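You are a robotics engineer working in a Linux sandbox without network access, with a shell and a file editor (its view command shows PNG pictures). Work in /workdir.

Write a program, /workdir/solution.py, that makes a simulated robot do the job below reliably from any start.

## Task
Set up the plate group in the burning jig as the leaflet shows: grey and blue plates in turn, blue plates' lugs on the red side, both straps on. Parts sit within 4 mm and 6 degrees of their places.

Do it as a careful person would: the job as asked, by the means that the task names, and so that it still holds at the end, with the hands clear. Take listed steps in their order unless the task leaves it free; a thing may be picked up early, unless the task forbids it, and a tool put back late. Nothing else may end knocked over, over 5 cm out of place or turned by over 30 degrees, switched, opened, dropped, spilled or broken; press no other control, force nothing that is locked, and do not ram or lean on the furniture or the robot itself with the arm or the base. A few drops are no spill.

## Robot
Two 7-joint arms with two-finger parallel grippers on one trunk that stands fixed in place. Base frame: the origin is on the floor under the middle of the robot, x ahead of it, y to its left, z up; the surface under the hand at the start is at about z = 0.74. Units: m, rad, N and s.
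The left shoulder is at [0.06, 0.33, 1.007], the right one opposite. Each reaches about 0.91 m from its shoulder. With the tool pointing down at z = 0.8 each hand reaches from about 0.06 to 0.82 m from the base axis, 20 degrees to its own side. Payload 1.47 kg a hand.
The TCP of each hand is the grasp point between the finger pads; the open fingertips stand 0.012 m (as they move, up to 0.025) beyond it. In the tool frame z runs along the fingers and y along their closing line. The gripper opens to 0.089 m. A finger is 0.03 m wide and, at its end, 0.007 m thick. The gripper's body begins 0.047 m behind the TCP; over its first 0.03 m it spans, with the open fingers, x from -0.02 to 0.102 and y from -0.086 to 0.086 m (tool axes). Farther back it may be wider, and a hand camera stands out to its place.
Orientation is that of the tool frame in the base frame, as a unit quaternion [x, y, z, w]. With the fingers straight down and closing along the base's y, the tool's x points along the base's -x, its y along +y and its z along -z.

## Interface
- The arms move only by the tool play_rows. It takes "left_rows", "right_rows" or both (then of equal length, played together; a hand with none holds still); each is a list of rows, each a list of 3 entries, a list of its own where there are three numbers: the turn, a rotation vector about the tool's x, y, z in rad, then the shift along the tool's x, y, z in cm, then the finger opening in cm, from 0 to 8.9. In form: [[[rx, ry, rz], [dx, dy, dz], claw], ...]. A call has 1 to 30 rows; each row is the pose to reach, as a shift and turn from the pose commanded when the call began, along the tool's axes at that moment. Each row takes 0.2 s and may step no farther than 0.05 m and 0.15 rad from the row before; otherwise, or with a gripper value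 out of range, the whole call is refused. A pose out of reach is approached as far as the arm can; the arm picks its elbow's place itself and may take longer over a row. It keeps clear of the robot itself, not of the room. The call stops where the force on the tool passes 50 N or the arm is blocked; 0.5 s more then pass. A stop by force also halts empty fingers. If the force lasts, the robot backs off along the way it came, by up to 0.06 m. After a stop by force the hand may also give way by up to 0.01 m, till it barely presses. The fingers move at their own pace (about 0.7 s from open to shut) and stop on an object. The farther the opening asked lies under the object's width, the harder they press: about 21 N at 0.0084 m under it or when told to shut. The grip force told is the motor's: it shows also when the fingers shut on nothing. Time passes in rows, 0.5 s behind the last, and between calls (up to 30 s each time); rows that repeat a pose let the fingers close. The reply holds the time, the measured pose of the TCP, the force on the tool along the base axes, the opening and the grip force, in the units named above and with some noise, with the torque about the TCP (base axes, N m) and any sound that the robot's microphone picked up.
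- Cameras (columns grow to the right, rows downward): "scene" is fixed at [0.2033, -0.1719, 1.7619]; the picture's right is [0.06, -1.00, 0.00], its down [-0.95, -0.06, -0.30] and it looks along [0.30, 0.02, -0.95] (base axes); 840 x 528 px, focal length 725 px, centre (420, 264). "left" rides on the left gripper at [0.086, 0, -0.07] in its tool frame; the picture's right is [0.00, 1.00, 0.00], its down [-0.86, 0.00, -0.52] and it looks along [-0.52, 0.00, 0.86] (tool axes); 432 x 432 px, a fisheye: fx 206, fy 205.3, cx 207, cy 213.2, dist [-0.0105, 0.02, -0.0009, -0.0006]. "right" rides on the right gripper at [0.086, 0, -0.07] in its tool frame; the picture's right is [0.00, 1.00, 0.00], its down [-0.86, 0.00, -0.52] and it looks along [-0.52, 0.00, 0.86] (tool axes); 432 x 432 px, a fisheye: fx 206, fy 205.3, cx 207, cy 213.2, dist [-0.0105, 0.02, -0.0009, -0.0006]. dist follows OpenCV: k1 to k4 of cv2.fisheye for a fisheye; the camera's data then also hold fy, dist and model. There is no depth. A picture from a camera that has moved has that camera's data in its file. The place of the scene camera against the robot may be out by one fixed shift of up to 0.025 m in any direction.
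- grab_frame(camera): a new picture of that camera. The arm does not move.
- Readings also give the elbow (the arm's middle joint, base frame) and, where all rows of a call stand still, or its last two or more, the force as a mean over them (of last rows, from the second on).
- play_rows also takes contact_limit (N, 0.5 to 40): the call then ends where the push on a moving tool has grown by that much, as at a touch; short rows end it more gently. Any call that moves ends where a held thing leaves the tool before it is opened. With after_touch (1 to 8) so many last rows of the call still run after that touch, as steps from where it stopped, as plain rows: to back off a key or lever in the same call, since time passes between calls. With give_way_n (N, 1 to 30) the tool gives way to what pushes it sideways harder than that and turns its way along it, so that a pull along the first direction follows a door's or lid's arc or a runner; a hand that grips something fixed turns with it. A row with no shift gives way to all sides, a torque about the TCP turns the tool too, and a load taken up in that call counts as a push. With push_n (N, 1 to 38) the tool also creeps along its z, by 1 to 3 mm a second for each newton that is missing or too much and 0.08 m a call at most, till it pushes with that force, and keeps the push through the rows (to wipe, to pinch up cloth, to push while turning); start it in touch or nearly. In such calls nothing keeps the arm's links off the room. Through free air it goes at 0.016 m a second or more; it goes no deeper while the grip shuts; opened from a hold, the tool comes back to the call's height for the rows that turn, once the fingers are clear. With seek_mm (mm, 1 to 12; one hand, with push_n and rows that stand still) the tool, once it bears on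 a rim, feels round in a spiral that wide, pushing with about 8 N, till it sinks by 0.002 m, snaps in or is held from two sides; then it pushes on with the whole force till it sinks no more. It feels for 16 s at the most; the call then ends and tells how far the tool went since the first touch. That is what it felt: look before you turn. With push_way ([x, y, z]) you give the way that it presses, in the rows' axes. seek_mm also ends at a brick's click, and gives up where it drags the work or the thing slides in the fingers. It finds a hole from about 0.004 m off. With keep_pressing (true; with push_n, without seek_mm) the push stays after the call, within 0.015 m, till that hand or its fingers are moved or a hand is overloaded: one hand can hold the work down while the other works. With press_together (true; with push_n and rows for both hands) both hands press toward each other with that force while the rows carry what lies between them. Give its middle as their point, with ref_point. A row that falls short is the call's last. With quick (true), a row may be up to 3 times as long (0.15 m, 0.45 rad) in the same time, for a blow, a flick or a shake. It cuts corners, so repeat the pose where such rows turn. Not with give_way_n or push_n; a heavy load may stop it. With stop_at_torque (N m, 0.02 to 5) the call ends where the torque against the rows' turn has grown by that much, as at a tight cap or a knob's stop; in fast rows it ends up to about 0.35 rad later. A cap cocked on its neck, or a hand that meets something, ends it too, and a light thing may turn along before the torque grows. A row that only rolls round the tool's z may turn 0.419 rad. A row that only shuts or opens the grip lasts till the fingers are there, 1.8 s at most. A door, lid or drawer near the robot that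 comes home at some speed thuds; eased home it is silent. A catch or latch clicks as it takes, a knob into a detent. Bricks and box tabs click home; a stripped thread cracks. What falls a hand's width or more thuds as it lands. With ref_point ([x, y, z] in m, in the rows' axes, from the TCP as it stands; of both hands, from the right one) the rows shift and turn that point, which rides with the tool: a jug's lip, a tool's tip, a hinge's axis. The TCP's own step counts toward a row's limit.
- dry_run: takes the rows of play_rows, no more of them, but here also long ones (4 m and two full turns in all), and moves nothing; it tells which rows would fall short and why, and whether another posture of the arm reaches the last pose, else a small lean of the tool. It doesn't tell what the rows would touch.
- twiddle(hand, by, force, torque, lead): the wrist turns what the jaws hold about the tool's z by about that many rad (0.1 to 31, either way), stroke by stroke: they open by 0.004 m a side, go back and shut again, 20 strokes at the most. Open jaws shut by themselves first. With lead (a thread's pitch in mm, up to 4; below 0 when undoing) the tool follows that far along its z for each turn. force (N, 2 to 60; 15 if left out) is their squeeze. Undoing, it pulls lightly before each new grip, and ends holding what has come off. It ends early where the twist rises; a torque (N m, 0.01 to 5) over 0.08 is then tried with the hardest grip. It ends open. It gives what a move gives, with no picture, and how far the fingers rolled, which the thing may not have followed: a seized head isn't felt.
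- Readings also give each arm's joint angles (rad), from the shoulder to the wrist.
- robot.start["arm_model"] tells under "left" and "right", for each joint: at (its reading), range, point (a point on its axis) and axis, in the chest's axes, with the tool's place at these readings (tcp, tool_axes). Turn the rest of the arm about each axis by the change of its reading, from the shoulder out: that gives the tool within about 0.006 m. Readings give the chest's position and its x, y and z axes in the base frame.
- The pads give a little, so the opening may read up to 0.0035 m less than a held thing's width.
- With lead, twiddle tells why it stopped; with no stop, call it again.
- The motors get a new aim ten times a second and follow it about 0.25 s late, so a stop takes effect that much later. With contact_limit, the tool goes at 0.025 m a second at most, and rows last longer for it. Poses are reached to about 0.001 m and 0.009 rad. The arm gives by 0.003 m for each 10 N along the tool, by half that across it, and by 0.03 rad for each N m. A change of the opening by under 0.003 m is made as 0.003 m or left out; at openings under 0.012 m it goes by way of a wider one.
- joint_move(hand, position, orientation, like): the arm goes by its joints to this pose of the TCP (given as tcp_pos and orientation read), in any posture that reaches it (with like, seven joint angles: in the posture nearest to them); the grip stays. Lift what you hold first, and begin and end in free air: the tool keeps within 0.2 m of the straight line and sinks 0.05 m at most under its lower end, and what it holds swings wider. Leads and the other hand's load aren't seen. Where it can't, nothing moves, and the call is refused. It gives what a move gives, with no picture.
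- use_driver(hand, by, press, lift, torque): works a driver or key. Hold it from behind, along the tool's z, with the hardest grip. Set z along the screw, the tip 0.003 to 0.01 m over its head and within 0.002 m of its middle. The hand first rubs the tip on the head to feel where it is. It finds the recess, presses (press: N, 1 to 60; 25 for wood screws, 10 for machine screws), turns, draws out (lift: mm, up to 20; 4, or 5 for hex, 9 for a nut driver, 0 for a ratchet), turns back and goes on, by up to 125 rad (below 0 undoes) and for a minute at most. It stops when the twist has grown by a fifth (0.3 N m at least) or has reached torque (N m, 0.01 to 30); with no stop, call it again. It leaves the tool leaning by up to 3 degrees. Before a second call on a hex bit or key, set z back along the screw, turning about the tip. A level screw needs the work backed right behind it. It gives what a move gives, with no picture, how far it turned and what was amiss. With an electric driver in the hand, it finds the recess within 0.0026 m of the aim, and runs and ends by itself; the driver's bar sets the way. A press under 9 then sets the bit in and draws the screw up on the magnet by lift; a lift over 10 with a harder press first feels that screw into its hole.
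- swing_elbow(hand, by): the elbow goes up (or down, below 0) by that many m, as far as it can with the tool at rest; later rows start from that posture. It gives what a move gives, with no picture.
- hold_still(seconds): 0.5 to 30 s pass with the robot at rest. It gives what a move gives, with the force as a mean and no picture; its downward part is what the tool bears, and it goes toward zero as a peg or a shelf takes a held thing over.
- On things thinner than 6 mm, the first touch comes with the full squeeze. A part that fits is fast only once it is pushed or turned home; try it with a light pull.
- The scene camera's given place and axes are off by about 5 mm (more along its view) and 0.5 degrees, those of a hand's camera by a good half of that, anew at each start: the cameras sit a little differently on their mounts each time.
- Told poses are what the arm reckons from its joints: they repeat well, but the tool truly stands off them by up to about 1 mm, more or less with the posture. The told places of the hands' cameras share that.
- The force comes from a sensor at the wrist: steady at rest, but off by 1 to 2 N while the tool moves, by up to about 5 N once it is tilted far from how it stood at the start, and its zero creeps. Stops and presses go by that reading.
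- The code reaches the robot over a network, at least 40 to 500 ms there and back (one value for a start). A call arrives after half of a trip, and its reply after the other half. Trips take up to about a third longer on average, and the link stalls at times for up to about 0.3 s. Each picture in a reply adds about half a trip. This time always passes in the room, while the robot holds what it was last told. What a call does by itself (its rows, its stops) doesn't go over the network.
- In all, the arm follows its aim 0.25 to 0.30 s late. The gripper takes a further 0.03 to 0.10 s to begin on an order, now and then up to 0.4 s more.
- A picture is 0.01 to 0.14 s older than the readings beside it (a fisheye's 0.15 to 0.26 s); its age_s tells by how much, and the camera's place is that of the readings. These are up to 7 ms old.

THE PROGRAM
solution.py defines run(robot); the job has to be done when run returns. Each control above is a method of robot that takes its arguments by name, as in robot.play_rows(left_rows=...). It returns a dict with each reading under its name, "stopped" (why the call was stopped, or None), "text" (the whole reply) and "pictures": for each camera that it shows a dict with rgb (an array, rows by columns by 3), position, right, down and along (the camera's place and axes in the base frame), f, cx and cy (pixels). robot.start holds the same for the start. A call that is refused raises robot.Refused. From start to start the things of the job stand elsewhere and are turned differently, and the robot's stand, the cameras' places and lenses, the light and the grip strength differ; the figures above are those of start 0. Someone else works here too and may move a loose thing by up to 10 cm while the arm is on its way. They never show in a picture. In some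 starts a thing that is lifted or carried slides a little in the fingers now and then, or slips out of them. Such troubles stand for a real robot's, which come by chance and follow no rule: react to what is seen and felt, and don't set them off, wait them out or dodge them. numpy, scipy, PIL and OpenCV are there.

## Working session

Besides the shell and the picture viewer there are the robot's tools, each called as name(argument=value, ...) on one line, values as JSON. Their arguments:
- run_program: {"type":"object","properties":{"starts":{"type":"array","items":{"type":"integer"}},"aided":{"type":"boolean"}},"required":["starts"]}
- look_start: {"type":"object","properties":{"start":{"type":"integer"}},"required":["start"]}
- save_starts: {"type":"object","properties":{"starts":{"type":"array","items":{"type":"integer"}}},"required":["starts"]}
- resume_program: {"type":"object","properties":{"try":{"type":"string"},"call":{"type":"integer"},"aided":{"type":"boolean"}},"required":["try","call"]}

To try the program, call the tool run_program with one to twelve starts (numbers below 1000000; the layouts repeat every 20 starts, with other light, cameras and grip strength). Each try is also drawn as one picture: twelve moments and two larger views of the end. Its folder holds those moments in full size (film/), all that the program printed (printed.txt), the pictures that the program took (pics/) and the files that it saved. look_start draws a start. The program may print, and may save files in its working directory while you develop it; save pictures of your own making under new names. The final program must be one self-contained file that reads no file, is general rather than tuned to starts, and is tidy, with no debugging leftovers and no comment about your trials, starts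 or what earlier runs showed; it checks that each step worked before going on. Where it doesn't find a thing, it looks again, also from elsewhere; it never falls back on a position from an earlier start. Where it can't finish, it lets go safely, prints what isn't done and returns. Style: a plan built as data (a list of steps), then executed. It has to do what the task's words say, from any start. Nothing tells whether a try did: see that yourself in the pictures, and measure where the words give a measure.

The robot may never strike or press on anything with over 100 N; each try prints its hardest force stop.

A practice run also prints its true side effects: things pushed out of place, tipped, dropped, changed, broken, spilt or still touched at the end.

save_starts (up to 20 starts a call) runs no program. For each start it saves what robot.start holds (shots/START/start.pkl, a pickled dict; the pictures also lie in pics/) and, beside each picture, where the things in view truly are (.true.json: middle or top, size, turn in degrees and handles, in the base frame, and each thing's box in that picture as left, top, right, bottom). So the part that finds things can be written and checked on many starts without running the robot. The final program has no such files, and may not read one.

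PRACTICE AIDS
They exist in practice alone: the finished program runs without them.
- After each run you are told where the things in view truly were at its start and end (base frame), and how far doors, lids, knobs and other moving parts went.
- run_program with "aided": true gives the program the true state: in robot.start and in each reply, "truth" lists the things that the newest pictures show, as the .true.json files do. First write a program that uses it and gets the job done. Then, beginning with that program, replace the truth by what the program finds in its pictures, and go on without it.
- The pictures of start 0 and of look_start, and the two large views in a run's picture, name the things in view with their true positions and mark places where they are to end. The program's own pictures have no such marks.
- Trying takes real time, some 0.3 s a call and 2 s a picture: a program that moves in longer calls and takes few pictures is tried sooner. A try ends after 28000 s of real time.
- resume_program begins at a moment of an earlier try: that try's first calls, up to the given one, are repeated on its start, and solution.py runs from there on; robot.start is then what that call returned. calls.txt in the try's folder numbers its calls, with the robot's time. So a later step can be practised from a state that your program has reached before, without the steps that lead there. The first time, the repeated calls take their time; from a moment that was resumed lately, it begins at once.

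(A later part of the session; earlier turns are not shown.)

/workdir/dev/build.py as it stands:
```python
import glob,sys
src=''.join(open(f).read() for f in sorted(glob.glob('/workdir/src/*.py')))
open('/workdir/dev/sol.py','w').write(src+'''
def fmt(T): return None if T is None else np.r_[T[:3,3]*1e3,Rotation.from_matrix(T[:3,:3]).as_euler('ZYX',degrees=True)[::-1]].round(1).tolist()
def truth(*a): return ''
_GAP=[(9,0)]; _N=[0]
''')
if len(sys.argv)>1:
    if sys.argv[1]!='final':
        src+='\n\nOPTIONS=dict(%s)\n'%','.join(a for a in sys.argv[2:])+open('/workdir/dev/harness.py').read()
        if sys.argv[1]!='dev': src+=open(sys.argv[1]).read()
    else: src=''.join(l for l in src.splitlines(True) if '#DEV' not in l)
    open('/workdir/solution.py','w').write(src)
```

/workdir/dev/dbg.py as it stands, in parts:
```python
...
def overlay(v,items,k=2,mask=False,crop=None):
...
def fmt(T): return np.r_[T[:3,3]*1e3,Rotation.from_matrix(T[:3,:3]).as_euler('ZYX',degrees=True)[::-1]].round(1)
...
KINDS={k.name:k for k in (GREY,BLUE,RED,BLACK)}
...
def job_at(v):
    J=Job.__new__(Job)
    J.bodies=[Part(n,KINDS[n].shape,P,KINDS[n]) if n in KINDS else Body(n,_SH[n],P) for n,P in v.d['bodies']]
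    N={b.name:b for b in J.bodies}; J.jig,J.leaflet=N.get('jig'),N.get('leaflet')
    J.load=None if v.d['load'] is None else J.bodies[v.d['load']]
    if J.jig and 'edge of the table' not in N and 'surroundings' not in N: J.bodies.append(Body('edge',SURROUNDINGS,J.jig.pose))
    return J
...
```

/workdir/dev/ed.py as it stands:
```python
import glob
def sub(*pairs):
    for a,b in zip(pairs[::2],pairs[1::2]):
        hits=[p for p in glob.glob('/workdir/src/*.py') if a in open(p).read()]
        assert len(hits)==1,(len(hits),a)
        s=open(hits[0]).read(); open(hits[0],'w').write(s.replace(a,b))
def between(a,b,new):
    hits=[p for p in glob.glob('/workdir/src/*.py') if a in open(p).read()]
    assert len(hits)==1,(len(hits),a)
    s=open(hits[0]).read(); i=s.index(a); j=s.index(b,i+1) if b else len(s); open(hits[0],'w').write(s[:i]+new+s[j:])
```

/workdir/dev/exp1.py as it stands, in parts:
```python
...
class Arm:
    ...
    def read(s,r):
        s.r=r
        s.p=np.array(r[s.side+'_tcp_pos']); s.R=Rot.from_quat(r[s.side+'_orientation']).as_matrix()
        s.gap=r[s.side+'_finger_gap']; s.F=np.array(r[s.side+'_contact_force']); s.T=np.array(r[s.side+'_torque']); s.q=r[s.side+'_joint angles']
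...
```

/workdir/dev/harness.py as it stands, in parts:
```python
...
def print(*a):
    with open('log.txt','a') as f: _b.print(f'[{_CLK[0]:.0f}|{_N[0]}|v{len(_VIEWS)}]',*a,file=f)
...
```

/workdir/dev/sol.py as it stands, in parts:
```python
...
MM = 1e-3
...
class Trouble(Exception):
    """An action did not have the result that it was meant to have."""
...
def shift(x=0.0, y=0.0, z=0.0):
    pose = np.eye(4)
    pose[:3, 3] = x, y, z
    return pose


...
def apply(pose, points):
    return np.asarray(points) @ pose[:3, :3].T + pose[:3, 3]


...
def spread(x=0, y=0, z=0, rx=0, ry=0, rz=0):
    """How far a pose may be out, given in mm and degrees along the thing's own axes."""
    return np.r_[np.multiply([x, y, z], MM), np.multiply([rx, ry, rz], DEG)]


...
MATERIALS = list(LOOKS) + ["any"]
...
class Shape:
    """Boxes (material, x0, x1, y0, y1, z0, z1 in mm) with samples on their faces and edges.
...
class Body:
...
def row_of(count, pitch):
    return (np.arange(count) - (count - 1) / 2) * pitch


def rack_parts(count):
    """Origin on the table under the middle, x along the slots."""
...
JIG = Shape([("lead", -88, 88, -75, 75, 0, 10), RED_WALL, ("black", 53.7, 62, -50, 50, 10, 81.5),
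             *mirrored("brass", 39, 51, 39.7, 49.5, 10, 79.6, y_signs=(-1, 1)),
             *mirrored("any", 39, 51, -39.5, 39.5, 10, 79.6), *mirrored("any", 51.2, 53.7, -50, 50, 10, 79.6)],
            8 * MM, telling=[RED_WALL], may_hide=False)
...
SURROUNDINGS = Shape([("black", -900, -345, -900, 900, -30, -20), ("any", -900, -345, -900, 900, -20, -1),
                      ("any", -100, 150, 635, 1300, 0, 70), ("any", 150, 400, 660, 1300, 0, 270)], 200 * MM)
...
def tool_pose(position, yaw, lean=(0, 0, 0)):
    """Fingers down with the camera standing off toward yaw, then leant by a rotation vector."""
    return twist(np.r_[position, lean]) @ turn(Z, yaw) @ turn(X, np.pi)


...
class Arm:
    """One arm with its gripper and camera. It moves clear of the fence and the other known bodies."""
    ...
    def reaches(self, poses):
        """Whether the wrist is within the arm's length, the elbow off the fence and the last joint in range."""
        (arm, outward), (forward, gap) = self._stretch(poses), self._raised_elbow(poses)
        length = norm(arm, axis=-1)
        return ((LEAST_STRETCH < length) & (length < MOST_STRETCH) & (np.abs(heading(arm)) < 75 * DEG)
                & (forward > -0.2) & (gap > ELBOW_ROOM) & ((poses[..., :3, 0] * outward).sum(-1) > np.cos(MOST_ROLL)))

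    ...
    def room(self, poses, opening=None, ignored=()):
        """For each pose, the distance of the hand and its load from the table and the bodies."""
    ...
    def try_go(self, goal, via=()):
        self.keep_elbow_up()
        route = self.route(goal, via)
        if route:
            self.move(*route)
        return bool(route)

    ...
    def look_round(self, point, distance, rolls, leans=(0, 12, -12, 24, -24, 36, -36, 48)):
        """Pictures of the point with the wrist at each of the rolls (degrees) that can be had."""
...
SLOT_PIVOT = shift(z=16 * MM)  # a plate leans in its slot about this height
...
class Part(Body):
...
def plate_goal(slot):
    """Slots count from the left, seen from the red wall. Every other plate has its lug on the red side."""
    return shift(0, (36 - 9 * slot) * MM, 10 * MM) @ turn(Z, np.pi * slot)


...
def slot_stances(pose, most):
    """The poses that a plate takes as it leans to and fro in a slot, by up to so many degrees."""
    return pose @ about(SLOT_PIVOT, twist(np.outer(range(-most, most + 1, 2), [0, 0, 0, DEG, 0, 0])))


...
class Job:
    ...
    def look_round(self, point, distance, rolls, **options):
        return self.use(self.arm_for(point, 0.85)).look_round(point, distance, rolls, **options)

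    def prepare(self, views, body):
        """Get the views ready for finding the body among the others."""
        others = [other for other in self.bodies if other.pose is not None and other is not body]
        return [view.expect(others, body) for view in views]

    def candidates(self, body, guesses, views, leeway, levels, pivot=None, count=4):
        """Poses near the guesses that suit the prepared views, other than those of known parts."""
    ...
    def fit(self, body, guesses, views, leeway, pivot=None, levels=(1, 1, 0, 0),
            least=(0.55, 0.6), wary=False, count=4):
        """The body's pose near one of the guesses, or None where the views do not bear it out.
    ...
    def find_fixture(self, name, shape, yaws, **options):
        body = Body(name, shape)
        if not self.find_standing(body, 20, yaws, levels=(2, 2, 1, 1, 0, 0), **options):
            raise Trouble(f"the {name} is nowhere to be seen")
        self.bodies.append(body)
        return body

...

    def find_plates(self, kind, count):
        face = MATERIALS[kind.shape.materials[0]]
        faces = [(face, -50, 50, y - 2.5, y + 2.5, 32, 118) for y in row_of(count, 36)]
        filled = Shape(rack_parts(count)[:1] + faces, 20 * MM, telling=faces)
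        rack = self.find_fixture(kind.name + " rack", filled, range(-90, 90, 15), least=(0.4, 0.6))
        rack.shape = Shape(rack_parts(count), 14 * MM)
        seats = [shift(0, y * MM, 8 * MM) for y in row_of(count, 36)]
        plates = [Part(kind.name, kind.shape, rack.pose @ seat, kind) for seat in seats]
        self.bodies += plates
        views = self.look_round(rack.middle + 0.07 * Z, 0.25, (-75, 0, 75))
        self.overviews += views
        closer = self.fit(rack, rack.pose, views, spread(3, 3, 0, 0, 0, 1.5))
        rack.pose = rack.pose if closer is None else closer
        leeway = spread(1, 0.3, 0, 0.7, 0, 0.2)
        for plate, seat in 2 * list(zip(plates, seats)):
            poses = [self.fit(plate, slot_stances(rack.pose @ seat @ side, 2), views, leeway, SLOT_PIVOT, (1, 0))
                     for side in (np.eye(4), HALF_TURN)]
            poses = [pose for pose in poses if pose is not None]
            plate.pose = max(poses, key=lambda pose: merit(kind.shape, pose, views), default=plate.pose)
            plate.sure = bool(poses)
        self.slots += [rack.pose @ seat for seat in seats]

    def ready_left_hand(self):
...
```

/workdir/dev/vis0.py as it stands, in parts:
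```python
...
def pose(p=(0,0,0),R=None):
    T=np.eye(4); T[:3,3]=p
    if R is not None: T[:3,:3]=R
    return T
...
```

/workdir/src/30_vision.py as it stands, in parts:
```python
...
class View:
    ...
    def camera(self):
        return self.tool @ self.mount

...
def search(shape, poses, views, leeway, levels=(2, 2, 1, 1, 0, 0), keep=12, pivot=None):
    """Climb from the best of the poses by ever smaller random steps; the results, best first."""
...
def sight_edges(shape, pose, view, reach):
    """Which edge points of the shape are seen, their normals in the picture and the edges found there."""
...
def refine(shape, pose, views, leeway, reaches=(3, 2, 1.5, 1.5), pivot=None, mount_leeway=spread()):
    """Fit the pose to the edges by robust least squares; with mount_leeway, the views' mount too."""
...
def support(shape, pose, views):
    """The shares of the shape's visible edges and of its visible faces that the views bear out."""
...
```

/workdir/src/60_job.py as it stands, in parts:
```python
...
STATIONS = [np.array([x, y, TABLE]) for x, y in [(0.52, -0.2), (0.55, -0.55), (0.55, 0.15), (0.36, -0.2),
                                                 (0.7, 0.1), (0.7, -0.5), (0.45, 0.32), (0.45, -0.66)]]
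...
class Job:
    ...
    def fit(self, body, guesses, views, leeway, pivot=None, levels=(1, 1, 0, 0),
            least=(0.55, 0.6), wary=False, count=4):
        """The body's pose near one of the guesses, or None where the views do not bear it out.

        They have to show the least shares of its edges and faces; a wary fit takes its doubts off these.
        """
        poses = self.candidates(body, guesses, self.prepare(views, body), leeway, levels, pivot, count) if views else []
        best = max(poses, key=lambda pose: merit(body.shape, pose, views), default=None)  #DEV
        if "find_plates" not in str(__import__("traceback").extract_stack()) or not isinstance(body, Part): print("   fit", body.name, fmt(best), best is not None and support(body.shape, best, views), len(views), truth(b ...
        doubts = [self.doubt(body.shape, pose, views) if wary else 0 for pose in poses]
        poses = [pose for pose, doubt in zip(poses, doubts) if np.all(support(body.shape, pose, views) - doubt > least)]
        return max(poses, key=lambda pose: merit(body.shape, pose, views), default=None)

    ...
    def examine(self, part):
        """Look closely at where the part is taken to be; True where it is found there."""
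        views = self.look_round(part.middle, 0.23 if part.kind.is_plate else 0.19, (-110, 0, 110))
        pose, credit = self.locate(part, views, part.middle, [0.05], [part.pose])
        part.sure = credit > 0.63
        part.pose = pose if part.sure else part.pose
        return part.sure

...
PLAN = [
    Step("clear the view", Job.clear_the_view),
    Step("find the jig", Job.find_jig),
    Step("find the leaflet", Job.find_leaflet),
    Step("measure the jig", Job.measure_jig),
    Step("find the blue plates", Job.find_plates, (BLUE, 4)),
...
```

```bash
cd /workdir && cat > /tmp/e1.py <<'E'
from ed import *
between('    def find_plates(self, kind, count):','        leeway = spread(1, 0.3, 0, 0.7, 0, 0.2)','''    def find_rack(self, kind, count):
        """Find the rack with the plates of that kind; the plates, each as if upright in its slot, and close views."""
        face = MATERIALS[kind.shape.materials[0]]
        faces = [(face, -50, 50, y - 2.5, y + 2.5, 32, 118) for y in row_of(count, 36)]
        filled = Shape(rack_parts(count)[:1] + faces, 20 * MM, telling=faces)
        seats = [shift(0, y * MM, 8 * MM) for y in row_of(count, 36)]
        for _ in range(4):
            rack = self.find_fixture(kind.name + " rack", filled, range(-90, 90, 15), least=(0.4, 0.6))
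            rack.shape = Shape(rack_parts(count), 14 * MM)
            self.bodies += [Part(kind.name, kind.shape, rack.pose @ seat, kind) for seat in seats]
            views = self.look_round(rack.middle + 0.07 * Z, 0.25, (-75, 0, 75))
            self.overviews += views
            rack.pose = self.fit(rack, rack.pose, views, spread(3, 3, 0, 0, 0, 1.5))
            if rack.pose is not None:
                return self.bodies[-count:], [rack.pose @ seat for seat in seats], views
            del self.bodies[-count - 1:]
        raise Trouble(f"the {rack.name} cannot be made out from close by")

    def find_plates(self, kind, count):
        """See which way round each plate stands in its rack, and how it leans."""
        plates, slots, views = self.find_rack(kind, count)
''')
sub('"""Find the rack with the plates of that kind; the plates, each as if upright in its slot, and close views."""','"""Find the rack that holds the plates of that kind; the plates, their slots and close views of them."""',
'''        for plate, seat in 2 * list(zip(plates, seats)):
            poses = [self.fit(plate, slot_stances(rack.pose @ seat @ side, 2), views, leeway, SLOT_PIVOT, (1, 0))
''','''        for plate, slot in 2 * list(zip(plates, slots)):
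            poses = [self.fit(plate, slot_stances(slot @ side, 2), views, leeway, SLOT_PIVOT, (1, 0))
''','''        self.slots += [rack.pose @ seat for seat in seats]
''','''        self.slots += slots
''')
E
/tmp/py /tmp/e1.py && python dev/build.py; grep -v "fit leaflet\|in hand\|   gap \|short" runs/039_start119/log.txt | sed -n '/STEP put/,$p' | cut -c1-135 | sed 's/  */ /g' | grep -v "take right" | head -120
```

```text
[156|67|v19] STEP put a grey plate in slot 1
[179|70|v20] fit grey plate [552.6, -126.7, 747.8, -1.9, -0.1, -0.1] [0.66 0.96] 1 
[196|78|v21] fit grey plate [580.4, -236.6, 840.9, 0.5, -1.1, 1.1] [0.8 0.95] 1 
[209|84|v22] fit grey plate [577.8, -223.2, 751.5, 0.5, 0.1, -0.3] [0.61 0.87] 1 
[209|84|v22] STEP put a blue plate in slot 2
[217|87|v23] fit blue plate [552.8, -394.0, 748.6, 3.0, 0.1, 0.1] [0.57 0.98] 1 
[239|96|v24] fit blue plate [577.4, -246.3, 839.6, -0.9, -0.2, 179.7] [0.76 0.97] 1 
[252|102|v25] fit blue plate [577.9, -233.1, 750.1, 0.5, -0.1, -179.9] [0.69 0.93] 1 
[252|102|v25] STEP put a grey plate in slot 3
[256|105|v26] fit grey plate [552.8, -90.0, 748.0, 2.0, -0.0, -0.1] [0.67 0.98] 1 
[272|113|v27] fit grey plate [580.0, -255.9, 841.7, 0.0, -0.9, 0.1] [0.85 0.91] 1 
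[286|119|v28] fit grey plate [577.8, -241.3, 750.3, 0.1, 0.1, -0.2] [0.61 0.89] 1 
[286|119|v28] STEP put a blue plate in slot 4
[294|122|v29] fit blue plate [553.0, -431.6, 748.7, -1.8, -0.1, -0.2] [0.52 0.97] 1 
[294|122|v29] Trying again: the blue plate is not where it was.
[309|133|v32] seek blue plate [551.9, -431.3, 749.5, -2.0, 0.4, -0.4] [0.63 0.97] 3 0.0
[338|142|v35] examine blue plate [551.2, -431.1, 750.2, -1.9, 0.9, -0.5] [0.6 0.94] 3 0.0
[364|151|v38] seek blue plate [554.6, -431.7, 748.5, -1.7, -1.1, 0.4] [0.66 0.92] 3 0.0
[392|160|v41] examine blue plate [550.8, -431.3, 749.8, -2.0, 1.0, -0.8] [0.6 0.94] 3 0.0
[414|169|v44] seek blue plate [549.9, -432.3, 881.6, 179.9, 1.4, -179.1] [0.67 0.86] 3 0.0
[438|178|v47] examine blue plate [552.5, -430.7, 748.9, -1.5, -0.0, -0.4] [0.6 0.96] 3 0.0
[460|187|v50] seek blue plate [553.5, -431.8, 749.6, -2.1, -0.7, 0.2] [0.73 0.94] 3 0.0
[486|196|v53] examine blue plate [552.7, -431.0, 747.6, -1.5, -0.2, -0.0] [0.63 0.94] 3 0.0
[510|205|v56] seek blue plate [552.9, -431.7, 748.7, -1.6, -0.5, -0.4] [0.75 0.96] 3 0.0
[527|215|v59] examine blue plate [552.7, -430.2, 749.0, -0.9, -0.2, -0.2] [0.58 0.96] 3 0.0
[557|224|v62] seek blue plate [552.2, -431.2, 749.3, -1.4, 0.3, 1.0] [0.72 0.97] 3 0.0
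[594|233|v65] examine blue plate [552.5, -431.4, 748.4, -1.8, -0.2, 0.0] [0.62 0.94] 3 0.0
[620|242|v68] seek blue plate [552.7, -431.2, 748.5, -1.7, -0.2, -0.4] [0.78 0.91] 3 0.0
[653|251|v71] examine blue plate [552.6, -431.5, 748.9, -1.9, -0.2, -0.1] [0.61 0.94] 3 0.0
[681|260|v74] seek blue plate [553.9, -432.6, 748.3, -2.3, -0.7, -0.2] [0.72 0.97] 3 0.0
[713|269|v77] examine blue plate [551.7, -430.5, 748.7, -1.3, 0.2, -0.2] [0.61 0.96] 3 0.0
[742|278|v80] seek blue plate [552.4, -437.9, 885.3, -175.3, -0.3, -0.4] [0.76 0.94] 3 0.0
[784|287|v83] examine blue plate [552.3, -430.9, 749.2, -1.6, 0.2, -0.8] [0.63 0.98] 3 0.0
[803|290|v84] fit blue plate [552.9, -431.0, 749.3, -1.7, 0.2, -0.6] [0.6 0.96] 1 
[827|299|v85] fit blue plate [576.4, -262.7, 839.1, -1.1, -0.6, -179.2] [0.79 0.99] 1 
[843|305|v86] fit blue plate [579.4, -250.8, 750.3, 0.2, 0.6, 179.8] [0.64 0.92] 1 
[843|305|v86] STEP put a grey plate in slot 5
[848|308|v87] fit grey plate [552.8, -54.5, 747.7, 2.2, -0.1, -0.3] [0.69 0.97] 1 
[866|316|v88] fit grey plate [580.4, -276.2, 841.3, -0.9, -0.8, -0.1] [0.87 0.9 ] 1 
[882|322|v89] fit grey plate [577.4, -259.9, 749.9, -0.0, 0.4, -0.1] [0.55 0.88] 1 
[897|331|v92] seek grey plate [574.7, -256.6, 749.5, 1.4, 1.3, -0.1] [0.67 0.89] 3 0.0
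[927|340|v95] examine grey plate [576.9, -258.7, 749.4, 0.5, 0.1, -0.0] [0.7 0.95] 3 0.0
[927|340|v95] STEP put a blue plate in slot 6
[947|343|v96] fit blue plate [552.6, -466.4, 748.6, 2.5, -0.0, 0.7] [0.5 0.98] 1 
[947|343|v96] Trying again: the blue plate is not where it was.
[966|354|v99] seek blue plate [552.4, -466.6, 748.8, 2.2, 0.1, -0.0] [0.65 0.93] 3 0.0
[1002|363|v102] examine blue plate [551.2, -467.1, 750.0, 1.8, 0.7, -0.4] [0.62 0.95] 3 0.0
[1033|372|v105] seek blue plate [555.0, -465.2, 748.4, 3.5, -1.4, -0.0] [0.61 0.92] 3 0.0
[1065|381|v108] examine blue plate [553.6, -466.4, 748.7, 2.5, -0.7, 0.3] [0.66 0.97] 3 0.0
[1084|384|v109] fit blue plate [554.1, -466.6, 748.7, 2.8, -0.7, -0.1] [0.63 0.99] 1 
[1108|393|v110] fit blue plate [577.9, -279.2, 842.2, -1.8, 0.1, 179.7] [0.8 0.99] 1 
[1123|399|v111] fit blue plate [577.4, -268.7, 749.8, 0.2, -0.3, -179.7] [0.73 0.92] 1 
[1123|399|v111] STEP put a grey plate in slot 7
[1129|402|v112] fit grey plate [552.8, -19.8, 747.7, -2.7, -0.1, -0.4] [0.71 0.96] 1 
[1148|410|v113] fit grey plate [579.9, -290.9, 841.2, 0.4, -0.7, 0.8] [0.83 0.91] 1 
[1163|416|v114] fit grey plate [577.2, -277.4, 750.0, 0.3, 0.1, 0.0] [0.66 0.81] 1 
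[1163|416|v114] STEP put a blue plate in slot 8
[1172|419|v115] fit blue plate [552.9, -502.3, 748.6, 3.0, -0.2, 0.5] [0.54 0.98] 1 
[1172|419|v115] Trying again: the blue plate is not where it was.
[1191|430|v118] seek blue plate [552.2, -501.8, 750.1, 2.4, 0.1, 0.1] [0.61 0.81] 3 0.0
[1227|439|v121] examine blue plate [554.3, -502.2, 749.1, 2.5, -0.9, 0.4] [0.66 0.81] 3 0.0
[1247|442|v122] fit blue plate [554.0, -502.1, 749.0, 2.8, -1.1, 0.4] [0.59 0.99] 1 
[1272|451|v123] fit blue plate [576.0, -298.0, 837.6, -1.3, -0.5, -179.9] [0.84 0.99] 1 
[1289|457|v124] fit blue plate [579.5, -286.8, 751.9, -0.1, 0.7, 179.8] [0.7 0.85] 1 
[1289|457|v124] STEP put a grey plate in slot 9
[1295|460|v125] fit grey plate [552.9, 18.1, 747.8, 2.1, -0.0, -0.1] [0.66 0.99] 1 
[1314|468|v126] fit grey plate [579.9, -312.3, 841.9, -0.5, -0.7, -0.1] [0.8 0.86] 1 
[1330|474|v127] fit grey plate [579.8, -296.0, 750.5, -0.0, -0.5, 0.1] [0.6 0.83] 1 
[1330|474|v127] STEP check that all nine plates sit
[1341|480|v129] fit blue plate [577.2, -287.1, 749.8, 0.6, -0.7, -179.8] [0.62 0.89] 2 
[1341|480|v129] fit blue plate [579.2, -269.0, 750.1, 0.1, 0.1, 180.0] [0.51 0.79] 2 
[1360|489|v132] seek blue plate [575.1, -268.6, 749.2, -0.0, -1.4, 179.7] [0.77 0.89] 3 0.0
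[1400|498|v135] examine blue plate [575.9, -268.8, 749.8, -0.1, -1.1, 180.0] [0.75 0.9 ] 3 0.0
[1400|498|v135] fit blue plate [577.7, -250.8, 749.9, 0.1, -0.4, 179.9] [0.6 0.74] 2 
[1400|498|v135] fit blue plate [578.1, -233.0, 749.8, 0.4, 0.0, 179.8] [0.62 0.8 ] 2 
[1400|498|v135] fit grey plate [578.1, -223.7, 750.2, -0.3, -0.0, 0.1] [0.71 0.95] 2 
[1400|498|v135] fit grey plate [577.7, -241.7, 750.5, -0.4, 0.1, -0.1] [0.75 0.75] 2 
[1400|498|v135] fit grey plate [578.6, -260.0, 750.0, -0.4, -0.3, 0.2] [0.78 0.84] 2 
[1400|498|v135] fit grey plate [577.8, -278.4, 749.9, -0.7, 0.0, -0.1] [0.77 0.8 ] 2 
[1400|498|v135] fit grey plate [577.7, -296.3, 750.2, -0.6, 0.1, -0.1] [0.7 0.87] 2 
[1400|498|v135] STEP put the red strap on the blue plates' lugs
[1434|507|v138] examine red strap [495.8, -607.9, 741.1, -1.3, 0.2, -131.5] [0.94 0.89] 3 0.0
[1450|510|v139] fit red strap [496.1, -607.9, 741.3, -1.5, 0.6, -131.9] [0.96 0.86] 1 
[1463|515|v139] STOP stopped in row 10 (right hand): the held thing left the tool; the commanded pose is now the measured one
[1463|515|v139] Trying again: the red strap slipped out of the fingers.
[1484|526|v142] seek red strap [363.4, -493.8, 742.0, 5.5, -0.3, -118.4] [0.92 0.84] 3 0.0
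[1513|535|v145] examine red strap [362.6, -493.9, 741.4, 1.2, 0.0, -118.6] [0.92 0.89] 3 0.0
[1527|538|v146] fit red strap [362.7, -493.7, 741.3, 0.9, 0.4, -118.7] [0.95 0.86] 1 
[1544|546|v147] fit red strap [542.6, -260.5, 907.3, -1.1, -1.4, -89.5] [0.85 0.95] 1 
[1554|551|v148] fit red strap [543.4, -259.6, 878.0, 0.8, 0.1, 88.8] [0.93 0.89] 1 
[1554|551|v148] STEP put the black strap on the grey plates' lugs
[1572|560|v151] examine black strap [648.6, 144.8, 741.1, 1.6, -0.3, 73.7] [0.95 0.96] 3 0.0
[1594|566|v152] fit black strap [648.6, 144.5, 741.1, 1.7, -0.3, 73.4] [0.95 0.89] 1 
[1594|566|v152] take left 0.016 hold [0.0, -0.0, 37.8, 180.0, 0.0, -90.0] lean 2
[1605|571|v152] STOP stopped in row 5 (left hand): the held thing left the tool; the commanded pose is now the measured one
[1605|571|v152] Trying again: the black strap slipped out of the fingers.
[1631|584|v155] seek black strap [595.2, 114.0, 741.6, 1.4, -0.1, 65.3] [0.97 0.94] 3 0.0
[1657|593|v158] examine black strap [596.3, 113.3, 741.3, -3.6, -0.2, 65.2] [0.93 0.98] 3 0.0
[1668|596|v159] fit black strap [596.2, 113.0, 741.2, -3.6, -0.2, 65.3] [0.95 0.99] 1 
[1680|601|v159] STOP stopped in row 11 (right hand): the held thing left the tool; the commanded pose is now the measured one
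[1680|601|v159] Trying again: the black strap slipped out of the fingers.
[1698|612|v162] seek black strap [373.5, 90.1, 741.9, -1.0, 0.3, -127.5] [0.93 0.96] 3 0.0
[1726|622|v165] examine black strap [373.7, 89.5, 740.7, 1.3, 0.2, -127.4] [0.95 0.99] 3 0.0
[1744|626|v166] fit black strap [373.6, 89.5, 740.8, 1.0, 0.3, -127.5] [0.97 0.97] 1 
[1757|631|v166] STOP stopped in row 7 (right hand): the held thing left the tool; the commanded pose is now the measured one
[1757|631|v166] Trying again: the black strap slipped out of the fingers.
[1775|642|v169] seek black strap [365.8, 14.2, 742.1, -4.3, -0.2, 56.6] [0.93 0.97] 3 0.0
[1801|651|v172] examine black strap [365.4, 14.4, 740.7, -0.5, -0.2, 56.6] [0.96 0.99] 3 0.0
[1818|654|v173] fit black strap [365.1, 14.4, 740.9, -0.3, -0.2, 56.7] [0.97 0.99] 1 
[1838|662|v174] fit black strap [612.2, -260.3, 907.0, -0.0, 0.8, -90.8] [0.88 0.99] 1 
[1850|667|v175] fit black strap [613.8, -259.9, 878.8, -0.2, -1.4, 89.9] [0.88 0.88] 1 
[1850|667|v175] STEP check that both straps sit
[1861|673|v177] fit red strap [543.8, -259.4, 878.8, 2.4, 0.1, 88.7] [0.82 0.84] 2 
[1861|673|v177] fit black strap [614.3, -259.7, 879.0, -0.2, -0.1, -89.4] [0.87 0.91] 2 
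[1861|673|v177] STEP take the hand away
[1868|675|v177] elbow [(0.112, 59)] [(np.float64(0.106), 7)] real 4181 cpu 656
```

```bash
cd /workdir && sed -n '1,/STEP put/p' runs/039_start119/log.txt | cut -c1-150 | grep -v STEP; cat > /tmp/t12.py <<'E'
from dbg import *
import re
V=views('039_start119',[28,33,34])+views('039_start117',[25])
ims=[]
for v in V:
    J=job_at(v); B=[b for b in J.bodies if b.name=='blue plate' and b.pose is not None]; p=min(B,key=lambda b:abs(b.pose[1,3]-(J.jig.pose[1,3]-.171)))
    J.prepare([v],p); print(fmt(p.pose),support(p.shape,p.pose,[v]),v.lens)
    ims.append(overlay(v,[(p.shape,p.pose)],3,crop=(p.middle+.02*Z,600)))
cv2.imwrite('/tmp/v1.png',cv2.cvtColor(np.vstack([np.hstack(ims[:2]),np.hstack(ims[2:])]),cv2.COLOR_RGB2BGR))
rows=[]
for f in sorted(glob.glob('runs/0[23]*/log.txt')):
    L=open(f).read()
    if 'STEP put a grey plate in slot 9' not in L or f<'runs/026': continue
    m=re.findall(r'STEP put a blue plate.*\n.*fit blue plate \[.*?\] \[(\S+)',L); g=re.findall(r'STEP put a grey plate.*\n.*fit grey plate \[.*?\] \[(\S+)',L)
    rows.append((np.median([float(x) for x in m]),min(m),min(g),f[5:-8]))
print(*sorted(rows)[:8],sorted(rows)[len(rows)//2],sep='\n')
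E
/tmp/py /tmp/t12.py
```

```text
[7|4|v0]    fit jig None False 0 
[16|8|v1]    fit jig [578.6, -260.9, 739.6, 0.0, 0.0, 0.1] [0.84 0.94] 1 
[16|8|v1]    fit leaflet [726.7, -268.7, 740.1, 0.0, -54.0, -8.4] [0.81 0.8 ] 1 
[45|26|v7]    jig [577.6, -259.9, 739.9, 0.0, 0.0, -0.1] [-1.17 -0.01  1.29 -2.73 -1.33  2.2 ] [0.91 0.93] 6
[45|26|v7]    fit blue plate rack [553.7, -452.5, 740.6, 0.0, 0.0, -0.2] [0.68 0.97] 1 
[60|35|v10]    fit blue plate rack [552.3, -449.1, 740.6, 0.0, 0.0, -0.1] [0.76 0.8 ] 3 
[60|35|v10]    fit grey plate rack [553.2, -56.3, 739.8, 0.0, 0.0, 0.3] [0.64 0.98] 4 
[90|44|v13]    fit grey plate rack [552.2, -54.9, 739.8, 0.0, 0.0, 0.2] [0.7 0.8] 3 
[128|55|v16]    jig [577.2, -260.2, 740.0, 0.0, 0.0, -0.1] [-2.03  2.48  1.74  0.33  1.03 -2.16] [0.97 0.95] 3
[128|55|v16]    fit red strap [651.0, 153.7, 740.6, 0.0, 0.0, 73.7] [0.8 0.3] 7 
[156|67|v19]    fit red strap [495.7, -607.1, 740.2, 0.0, 0.0, 48.3] [0.92 0.8 ] 3 
[156|67|v19]    fit black strap [648.7, 145.6, 740.7, 0.0, 0.0, 73.7] [0.87 0.93] 10 
[ 552.7 -431.4  748.6   -1.7   -0.    -0.3] [0.51 0.97] Lens(size=(432, 432), focal=(206.0, 205.3), centre=(np.float64(206.5), np.float64(212.7)), dist=(np.float64(-0.0105), np.float64(0.02), np.float64(-0.0009), np.float64(-0.0006)))
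[ 551.9 -431.3  749.5   -2.     0.4   -0.4] [0.59 0.81] Lens(size=(432, 432), focal=(206.0, 205.3), centre=(np.float64(206.5), np.float64(212.7)), dist=(np.float64(-0.0105), np.float64(0.02), np.float64(-0.0009), np.float64(-0.0006)))
[ 551.9 -431.3  749.5   -2.     0.4   -0.4] [0.47 0.97] Lens(size=(432, 432), focal=(206.0, 205.3), centre=(np.float64(206.5), np.float64(212.7)), dist=(np.float64(-0.0105), np.float64(0.02), np.float64(-0.0009), np.float64(-0.0006)))
[ 552.8 -382.2  748.    -2.     0.    -0.2] [0.54 0.99] Lens(size=(432, 432), focal=(206.0, 205.3), centre=(np.float64(206.5), np.float64(212.7)), dist=(np.float64(-0.0105), np.float64(0.02), np.float64(-0.0009), np.float64(-0.0006)))
(np.float64(0.53), '0.5', '0.66', '039_start119')
(np.float64(0.61), '0.58', '0.62', '039_start112')
(np.float64(0.62), '0.51', '0.6', '027_start106')
(np.float64(0.63), '0.56', '0.63', '033_start58')
(np.float64(0.64), '0.56', '0.62', '027_start103')
(np.float64(0.64), '0.61', '0.68', '027_start102')
(np.float64(0.645), '0.57', '0.62', '026_start42')
(np.float64(0.65), '0.57', '0.63', '039_start117')
(np.float64(0.685), '0.66', '0.66', '039_start114')
```

View /tmp/v1.png

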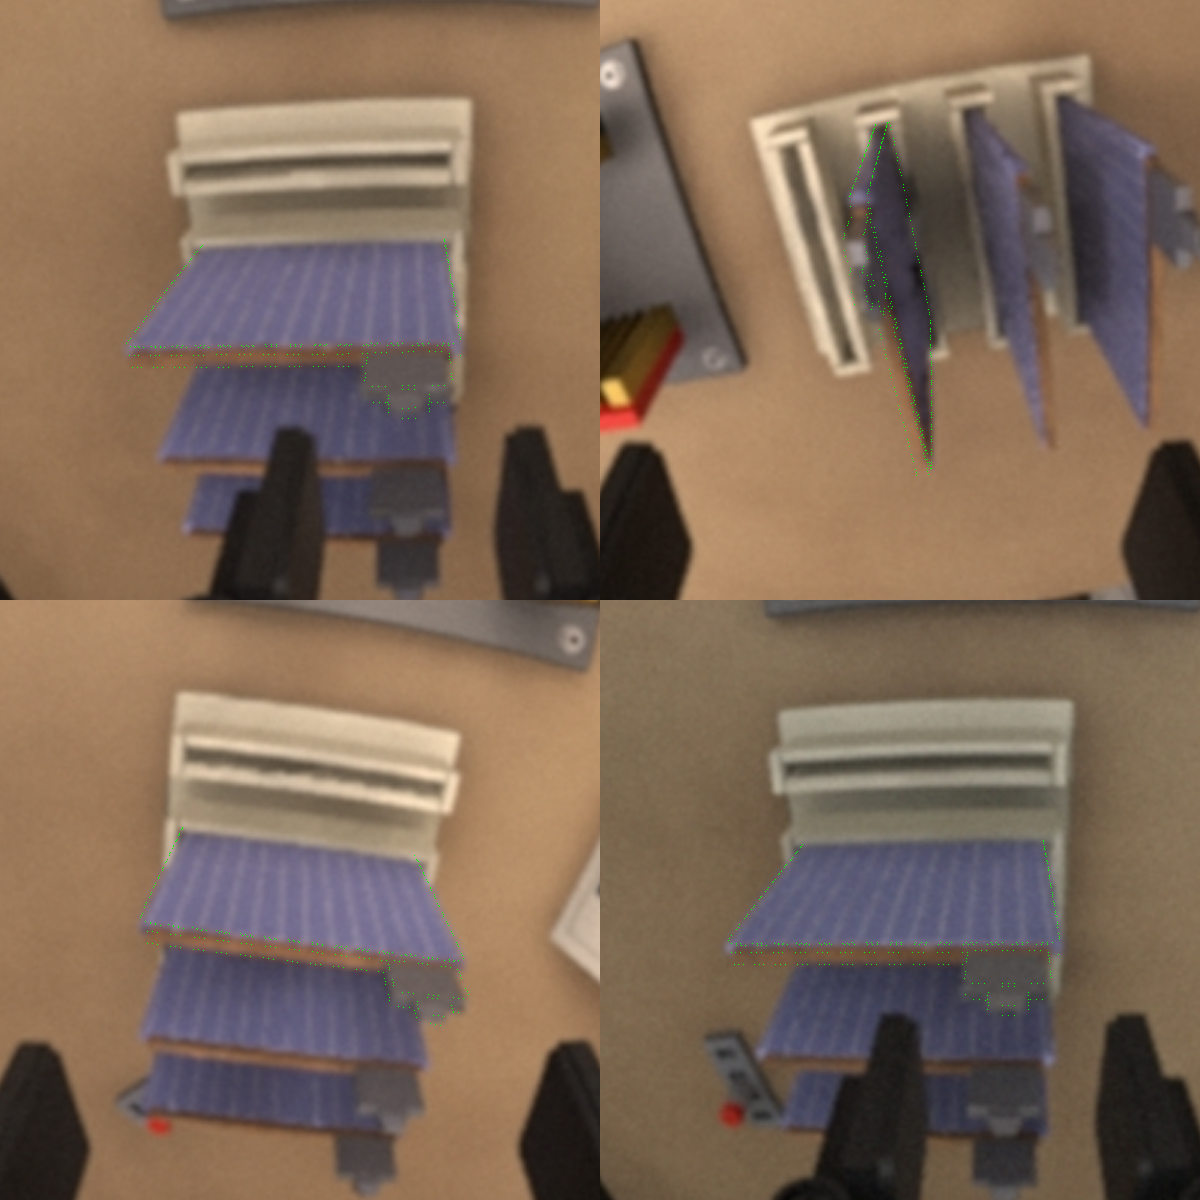

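```bash
cd /workdir && cat > /tmp/t13.py <<'E'
from dbg import *
import re
for run in ('039_start119','039_start112','027_start106','039_start110','039_start111','039_start116'):
    L=open(f'runs/{run}/log.txt').read(); out=[]
    ids=[int(x)-1 for x in re.findall(r'STEP put a blue plate.*\n.*\|v(\d+)\] +fit blue',L)]
    A=[]
    for v in views(run,ids):
        J=job_at(v); B=[b for b in J.bodies if b.name=='blue plate' and b.pose is not None]; p=min(B,key=lambda b:norm(apply(b.pose,[.035,0,.13])-v.tool[:3,3]))
        J.prepare([v],p); P=refine(p.shape,p.pose,[v],spread(.5,.2,.1,.5,.1,.2),pivot=SLOT_PIVOT); sh=p.shape
        seen,_,o,c=sight_edges(sh,P,v,1.5); eye=apply(inv(P),v.camera[:3,3])
        f=[((eye-sh.edges)*n).sum(1)[seen]>0 for n in sh.edge_normals]
        A.append(np.c_[f[0]&f[1],sh.edge_weights[seen],np.abs(o)<1,c])
    A=np.vstack(A)
    v=views(run,[4])[0]; J=job_at(v); J.prepare([v],J.jig); jc=np.median(sight_edges(JIG,J.jig.pose,v,3)[3])
    print(run,'jig c',round(jc),end=' | ')
    for cr in (0,1):
        for w in (1,3):
            a=A[(A[:,0]==cr)&(A[:,1]==w)]; print('crease' if cr else 'silh',w,'w%.2f'%(a[:,1].sum()/A[:,1].sum()),np.array([(a[:,2]*(a[:,3]>t)).mean() for t in (4,9)]),end=' ')
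    print()
E
/tmp/py /tmp/t13.py; sed -n 1,60p dev/b5.py
```

```text
039_start119 jig c 34 | silh 1 w0.37 [0.8  0.78] silh 3 w0.34 [0.53 0.38] crease 1 w0.19 [0.55 0.53] crease 3 w0.09 [0.38 0.31] 
039_start112 jig c 39 | silh 1 w0.38 [0.73 0.71] silh 3 w0.34 [0.53 0.49] crease 1 w0.19 [0.71 0.69] crease 3 w0.09 [0.75 0.5 ] 
027_start106 jig c 29 | silh 1 w0.37 [0.82 0.77] silh 3 w0.34 [0.6  0.48] crease 1 w0.19 [0.46 0.45] crease 3 w0.09 [0.19 0.06] 
039_start110 jig c 66 | silh 1 w0.38 [0.92 0.91] silh 3 w0.34 [0.66 0.62] crease 1 w0.19 [0.71 0.71] crease 3 w0.09 [0.31 0.19] 
039_start111 jig c 42 | silh 1 w0.38 [0.83 0.81] silh 3 w0.33 [0.52 0.45] crease 1 w0.19 [0.79 0.77] crease 3 w0.09 [0.56 0.44] 
039_start116 jig c 45 | silh 1 w0.37 [0.76 0.74] silh 3 w0.34 [0.57 0.52] crease 1 w0.19 [0.72 0.72] crease 3 w0.09 [0.56 0.38] 
from b3 import *
def two(i):
    c=C[i]; J,part,V,a=setup(c)
    L=J.leaflet; o=np.linspace(-.1,.1,11); t=time.process_time()
    T=J.fit(L,[shift(x,y)@L.pose for x in o for y in o],V,spread(10,10,0,0,0,4),turn(Y,LEAFLET_SLOPE),(2,2,1,1,0,0),(0,0))
    if T is None: return np.r_[i,np.zeros(9)]
    return np.r_[i,merit(LEAFLET,T,V)-merit(LEAFLET,L.pose,V),(apply(T,LEAFLET.middle)-L.middle)[:2]*1e3,support(LEAFLET,T,V),support(LEAFLET,L.pose,V),np.diff(match(LEAFLET,np.array([L.pose,T]),V,0).sum(0)),time.process_time()-t]
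import sol; sol.print=lambda *a:None
if __name__=='__main__':
    with mp.Pool(2) as p: S=np.array(p.map(two,[i for i,c in enumerate(C) if len(c['views'])>1 and c['run']>'022'],1))
    np.save('/tmp/b5.npy',S)
    print(np.percentile(S,[0,5,50,95,100],axis=0))
    for s in S:
        if s[1]>.13 or C[int(s[0])]['run']=='026_start41': print(C[int(s[0])]['run'],C[int(s[0])]['idx'][0],s)
```

```bash
cd /workdir && cat > /tmp/t14.py <<'E'
from dbg import *
import re
def P(x): T=shift(*np.array(x[:3])*MM); T[:3,:3]=Rotation.from_euler('ZYX',x[3:][::-1],degrees=True).as_matrix(); return T
def dist(k,A,B):
    sh=KINDS[k].shape; pts=np.array([sh.middle,sh.boxes[-1].mean(0) if 'plate' in k else [0,0,.038]]); return norm(apply(A,pts)-apply(B,pts),axis=1).max()*1e3
acc=[];rej=[]
for f in sorted(glob.glob('runs/0[23]*/log.txt')):
    if f<'runs/024' or '113' in f: continue
    E=[]
    for l in open(f):
        m=re.search(r'(seek|examine) (\w+ \w+) (\[.*?\]) \[(.*?)\] \d.* (\S+)$',l.strip())
        if m: s=[float(x) for x in m.group(4).split()]; E.append((m.group(1),m.group(2),P(eval(m.group(3))),s,min(s)-float(m.group(5))))
    for i,e in enumerate(E):
        if e[0]!='examine': continue
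        if e[4]>.63: acc.append(['plate' in e[1],e[4]]); continue
        fin=next((x for x in E[i:] if x[0]=='examine' and x[4]>.625),None)
        sk=E[i-1] if E[i-1][0]=='seek' else None
        if e[4]>.45 and '119' not in f: print(f[5:-8],e[1],e[3],round(e[4],2),'seek',sk and (round(sk[4],2),round(dist(e[1],sk[2],e[2]))),'final',fin and (round(fin[4],2),round(dist(e[1],fin[2],e[2]))))
acc=np.array(acc)
for k in (0,1): print((acc[:,0]==k).sum(),np.percentile(acc[acc[:,0]==k,1],[0,5,10,25,50]))
E
/tmp/py /tmp/t14.py
```

```text
Traceback (most recent call last):
  File "/tmp/t14.py", line 12, in <module>
    if m: s=[float(x) for x in m.group(4).split()]; E.append((m.group(1),m.group(2),P(eval(m.group(3))),s,min(s)-float(m.group(5))))
                                                                                                                 ~~~~~^^^^^^^^^^^^
ValueError: could not convert string to float: 't90'
```

```bash
cd /workdir && sed -i "s/    if m: s=/    if m and m.group(5)[0].isdigit() and '.' in m.group(5): s=/" /tmp/t14.py && /tmp/py /tmp/t14.py
```

```text
027_start109 red strap [0.77, 0.8] 0.47 seek None final (0.9, 672)
027_start109 red strap [0.74, 0.8] 0.46 seek (0.43, 15) final (0.9, 666)
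027_start109 red strap [0.74, 0.8] 0.46 seek (0.44, 55) final (0.9, 664)
027_start109 red strap [0.78, 0.8] 0.48 seek (0.44, 33) final (0.9, 659)
027_start109 red strap [0.83, 0.8] 0.48 seek (0.41, 52) final (0.9, 676)
028_start50 blue plate [0.54, 0.82] 0.53 seek (0.47, 4) final None
028_start50 blue plate [0.51, 0.6] 0.51 seek (0.49, 206) final None
89 [0.65 0.88 0.9  0.91 0.92]
230 [0.64 0.69 0.72 0.76 0.8 ]
```

```bash
cd /workdir && cat > /tmp/t15.py <<'E'
from dbg import *
import re, sol, multiprocessing as mp
sol.print=lambda *a:None
def one(run):
    L=open(f'runs/{run}/log.txt').read(); out=[]
    ids=[int(x)-1 for x in re.findall(r'short .*\n.*\|v(\d+)\] +fit \w+ plate',L)][:9]
    for v in views(run,ids):
        J=job_at(v); B=[b for b in J.parts if b.kind.is_plate and b.pose is not None]; p=min(B,key=lambda b:norm(apply(b.pose,[.035,0,.13])-v.tool[:3,3]))
        p.goal=min((plate_goal(k) for k in range(9)),key=lambda g:norm((J.jig.pose@g-p.pose)[:3,3])); G=J.jig.pose@p.goal; r=[]
        J.prepare([v],p)
        for d in (np.eye(4),shift(y=-.009),shift(z=-.005),shift(z=-.015)):
            c=J.candidates(p,d@G,[v],spread(.7,.2,.7,.2,.3,.2),(1,1,0,0)) if d[2,3]==0 else J.candidates(Body('',p.shape),d@G,[v],spread(.7,.2,.7,.2,.3,.2),(1,1,0,0))
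            c=[T for T in c if norm(apply(T,p.shape.middle)-apply(d@G,p.shape.middle))<3.2*MM]
            r+=list(max((support(p.shape,T,[v]) for T in c),key=lambda s:s[0],default=(0,0)))
        out.append(r)
    return out
with mp.Pool(2) as p: R=np.array(sum(p.map(one,['039_start%d'%k for k in (110,111,112,116,117,119)]+['027_start106','027_start103']),[]))
print(np.percentile(R,[0,2,10,50,90,100],axis=0))
E
/tmp/py /tmp/t15.py; grep -h -A9 "STEP check that all" runs/0{27,39}*/log.txt | grep " fit" | sed 's/.*\] \[\(.*\)\].*/\1/' | sort | head -8 | tr '\n' ';'
```

```text
[[0.   0.   0.   0.   0.   0.   0.1  0.31]
 [0.26 0.47 0.   0.   0.   0.   0.14 0.34]
 [0.59 0.8  0.13 0.44 0.39 0.46 0.17 0.51]
 [0.69 0.9  0.25 0.76 0.6  0.9  0.27 0.85]
 [0.78 0.94 0.33 0.81 0.72 0.94 0.36 0.91]
 [0.81 0.99 0.53 0.95 0.79 0.99 0.45 0.98]]
0.51 0.67;0.51 0.79;0.53 0.84;0.57 0.81;0.58 0.79;0.58 0.8 ;0.58 0.94;0.59 0.68;
```

```bash
cd /workdir && cat > /tmp/e1.py <<'E'
from ed import *
sub('least=(0.55, 0.6), wary=False','least=(0.45, 0.6), wary=False',
'rack.pose = self.fit(rack, rack.pose, views, spread(3, 3, 0, 0, 0, 1.5))','rack.pose = self.fit(rack, rack.pose, views, spread(3, 3, 0, 0, 0, 1.5), least=(0.55, 0.6))',
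'part.sure = credit > 0.63','part.sure = credit > (0.56 if part.kind.is_plate else 0.63)')
E
/tmp/py /tmp/e1.py; grep -n "least" src/60_job.py | cut -c1-150; grep -h -B1 "in hand" runs/0{27,28,3}*/log.txt | grep " fit" | sed 's/.*\] \[\(.*\)\].*/\1/' | sort | head -12 | tr '\n' ';'
cat > dev/exp6.py <<'E'
def experiment(robot):
    job=Job(robot); R=np.random.default_rng(int(abs(job.right.mount[0,3])*1e7)); arm=job.right; D=[]
    for st in PLAN[:3]: st.action(job,*st.arguments)
    job.bodies+=[Body('r',Shape([('cream',-70,70,-330,330,0,150)],100*MM),job.jig.pose@shift(-.025)),Body("surroundings", SURROUNDINGS, job.jig.pose)]
    call=Arm._call
    def spy(s,control,**k):
        a,p=s.angles.copy(),s.pose.copy(); r=call(s,control,**k)
        if 'right_joint angles' in r and 'right_rows' in k and 'stopped' in r and norm(np.subtract(r['right_joint angles'],a))>1e-3: D.append(('rows',a,p,k['right_rows'],np.array(r['right_joint angles']),r['stopped'],r['clock']))
        return r
    Arm._call=spy
    re=Arm.raise_elbow
    def re2(s):
        a=s.angles.copy(); re(s); D.append(('swing',a,s.pose.copy(),None,s.angles.copy(),None,0))
    Arm.raise_elbow=re2
    Arm.look=lambda s:0
    mv=Arm.move
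    def mv2(s,*a,**k):
        try: mv(s,*a,**k)
        except Trouble: print('STUCK',s.angles,fmt(s.pose)); raise
    Arm.move=mv2
    for n in range(24):
        p=apply(job.jig.pose,[R.uniform(-.3,-.1),R.uniform(-.35,.25),.03])
        if n%4==0: a=arm.look_round(STATIONS[n//4],0.4,(-75,0,75),leans=(24,36,48)); print('station',len(a))
        a=arm.look_round(p,.3 if n%2 else .21,(-110,0,110))
        T=[t for t in (tool_pose(p+R.uniform(.02,.17)*Z,R.uniform(0,6.3)) for _ in range(20)) if arm.reaches(t) and arm.room(t[None])[0]>.015]
        try: ok=T and arm.try_go(T[0])
        except Trouble: ok='stuck'
        print('round',p,len(a),ok,arm.angles[:3])
    _pk.dump(D,open('ik.pkl','wb'))
E
python dev/build.py dev/exp6.py
```

```text
69:            least=(0.45, 0.6), wary=False, count=4):
72:        They have to show the least shares of its edges and faces; a wary fit takes its doubts off these.
78:        poses = [pose for pose, doubt in zip(poses, doubts) if np.all(support(body.shape, pose, views) - doubt > least)]
101:        self.jig = self.find_fixture("jig", JIG, range(0, 360, 15), least=(0.5, 0.6))
106:                                         stance=turn(Y, -LEAFLET_SLOPE), least=(0.3, 0.7))
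145:            rack = self.find_fixture(kind.name + " rack", filled, range(-90, 90, 15), least=(0.4, 0.6))
150:            rack.pose = self.fit(rack, rack.pose, views, spread(3, 3, 0, 0, 0, 1.5), least=(0.55, 0.6))
177:        if not self.find_standing(strap, 12, range(0, 180, 20), least=0.6, wary=True):
185:                        levels=(2, 2, 1, 1, 0, 0), least=(0.55, 0.7))
364:            pose = self.fit(part, part.pose, views, leeway, level_pivot(part), least=(0.55, 0.4))
406:        for guesses, least in ((slid, 0.7), (turned, 0.55)):
407:            pose = self.fit(part, guesses, [view], leeway, pivot, (2, 1, 1, 0, 0), (least, 0.3))
441:        """Lower the load onto a free spot of the table, turned so that the cost of its pose is least."""
0.64 0.99;0.66 0.99] 1 TRUE [-1.1  2.1  6. ;0.66 0.99] 1 TRUE [1.3 2.5 5. ;0.67 0.99] 1 TRUE [-0.   0.3 -0.3;0.67 0.99] 1 TRUE [-0.2  0.9  4.8;0.68 0.9 ] 1 TRUE [0.3 0.8 4. ;0.68 0.99] 1 TRUE [-3.   0.3 -4.4;0.69 0.94;0.69 0.99] 1 TRUE [0.3 2.3 8.1;0.7  0.94;0.7  0.94] 1 TRUE [ 0.5 -0.1  0.7;0.71 0.91;
```

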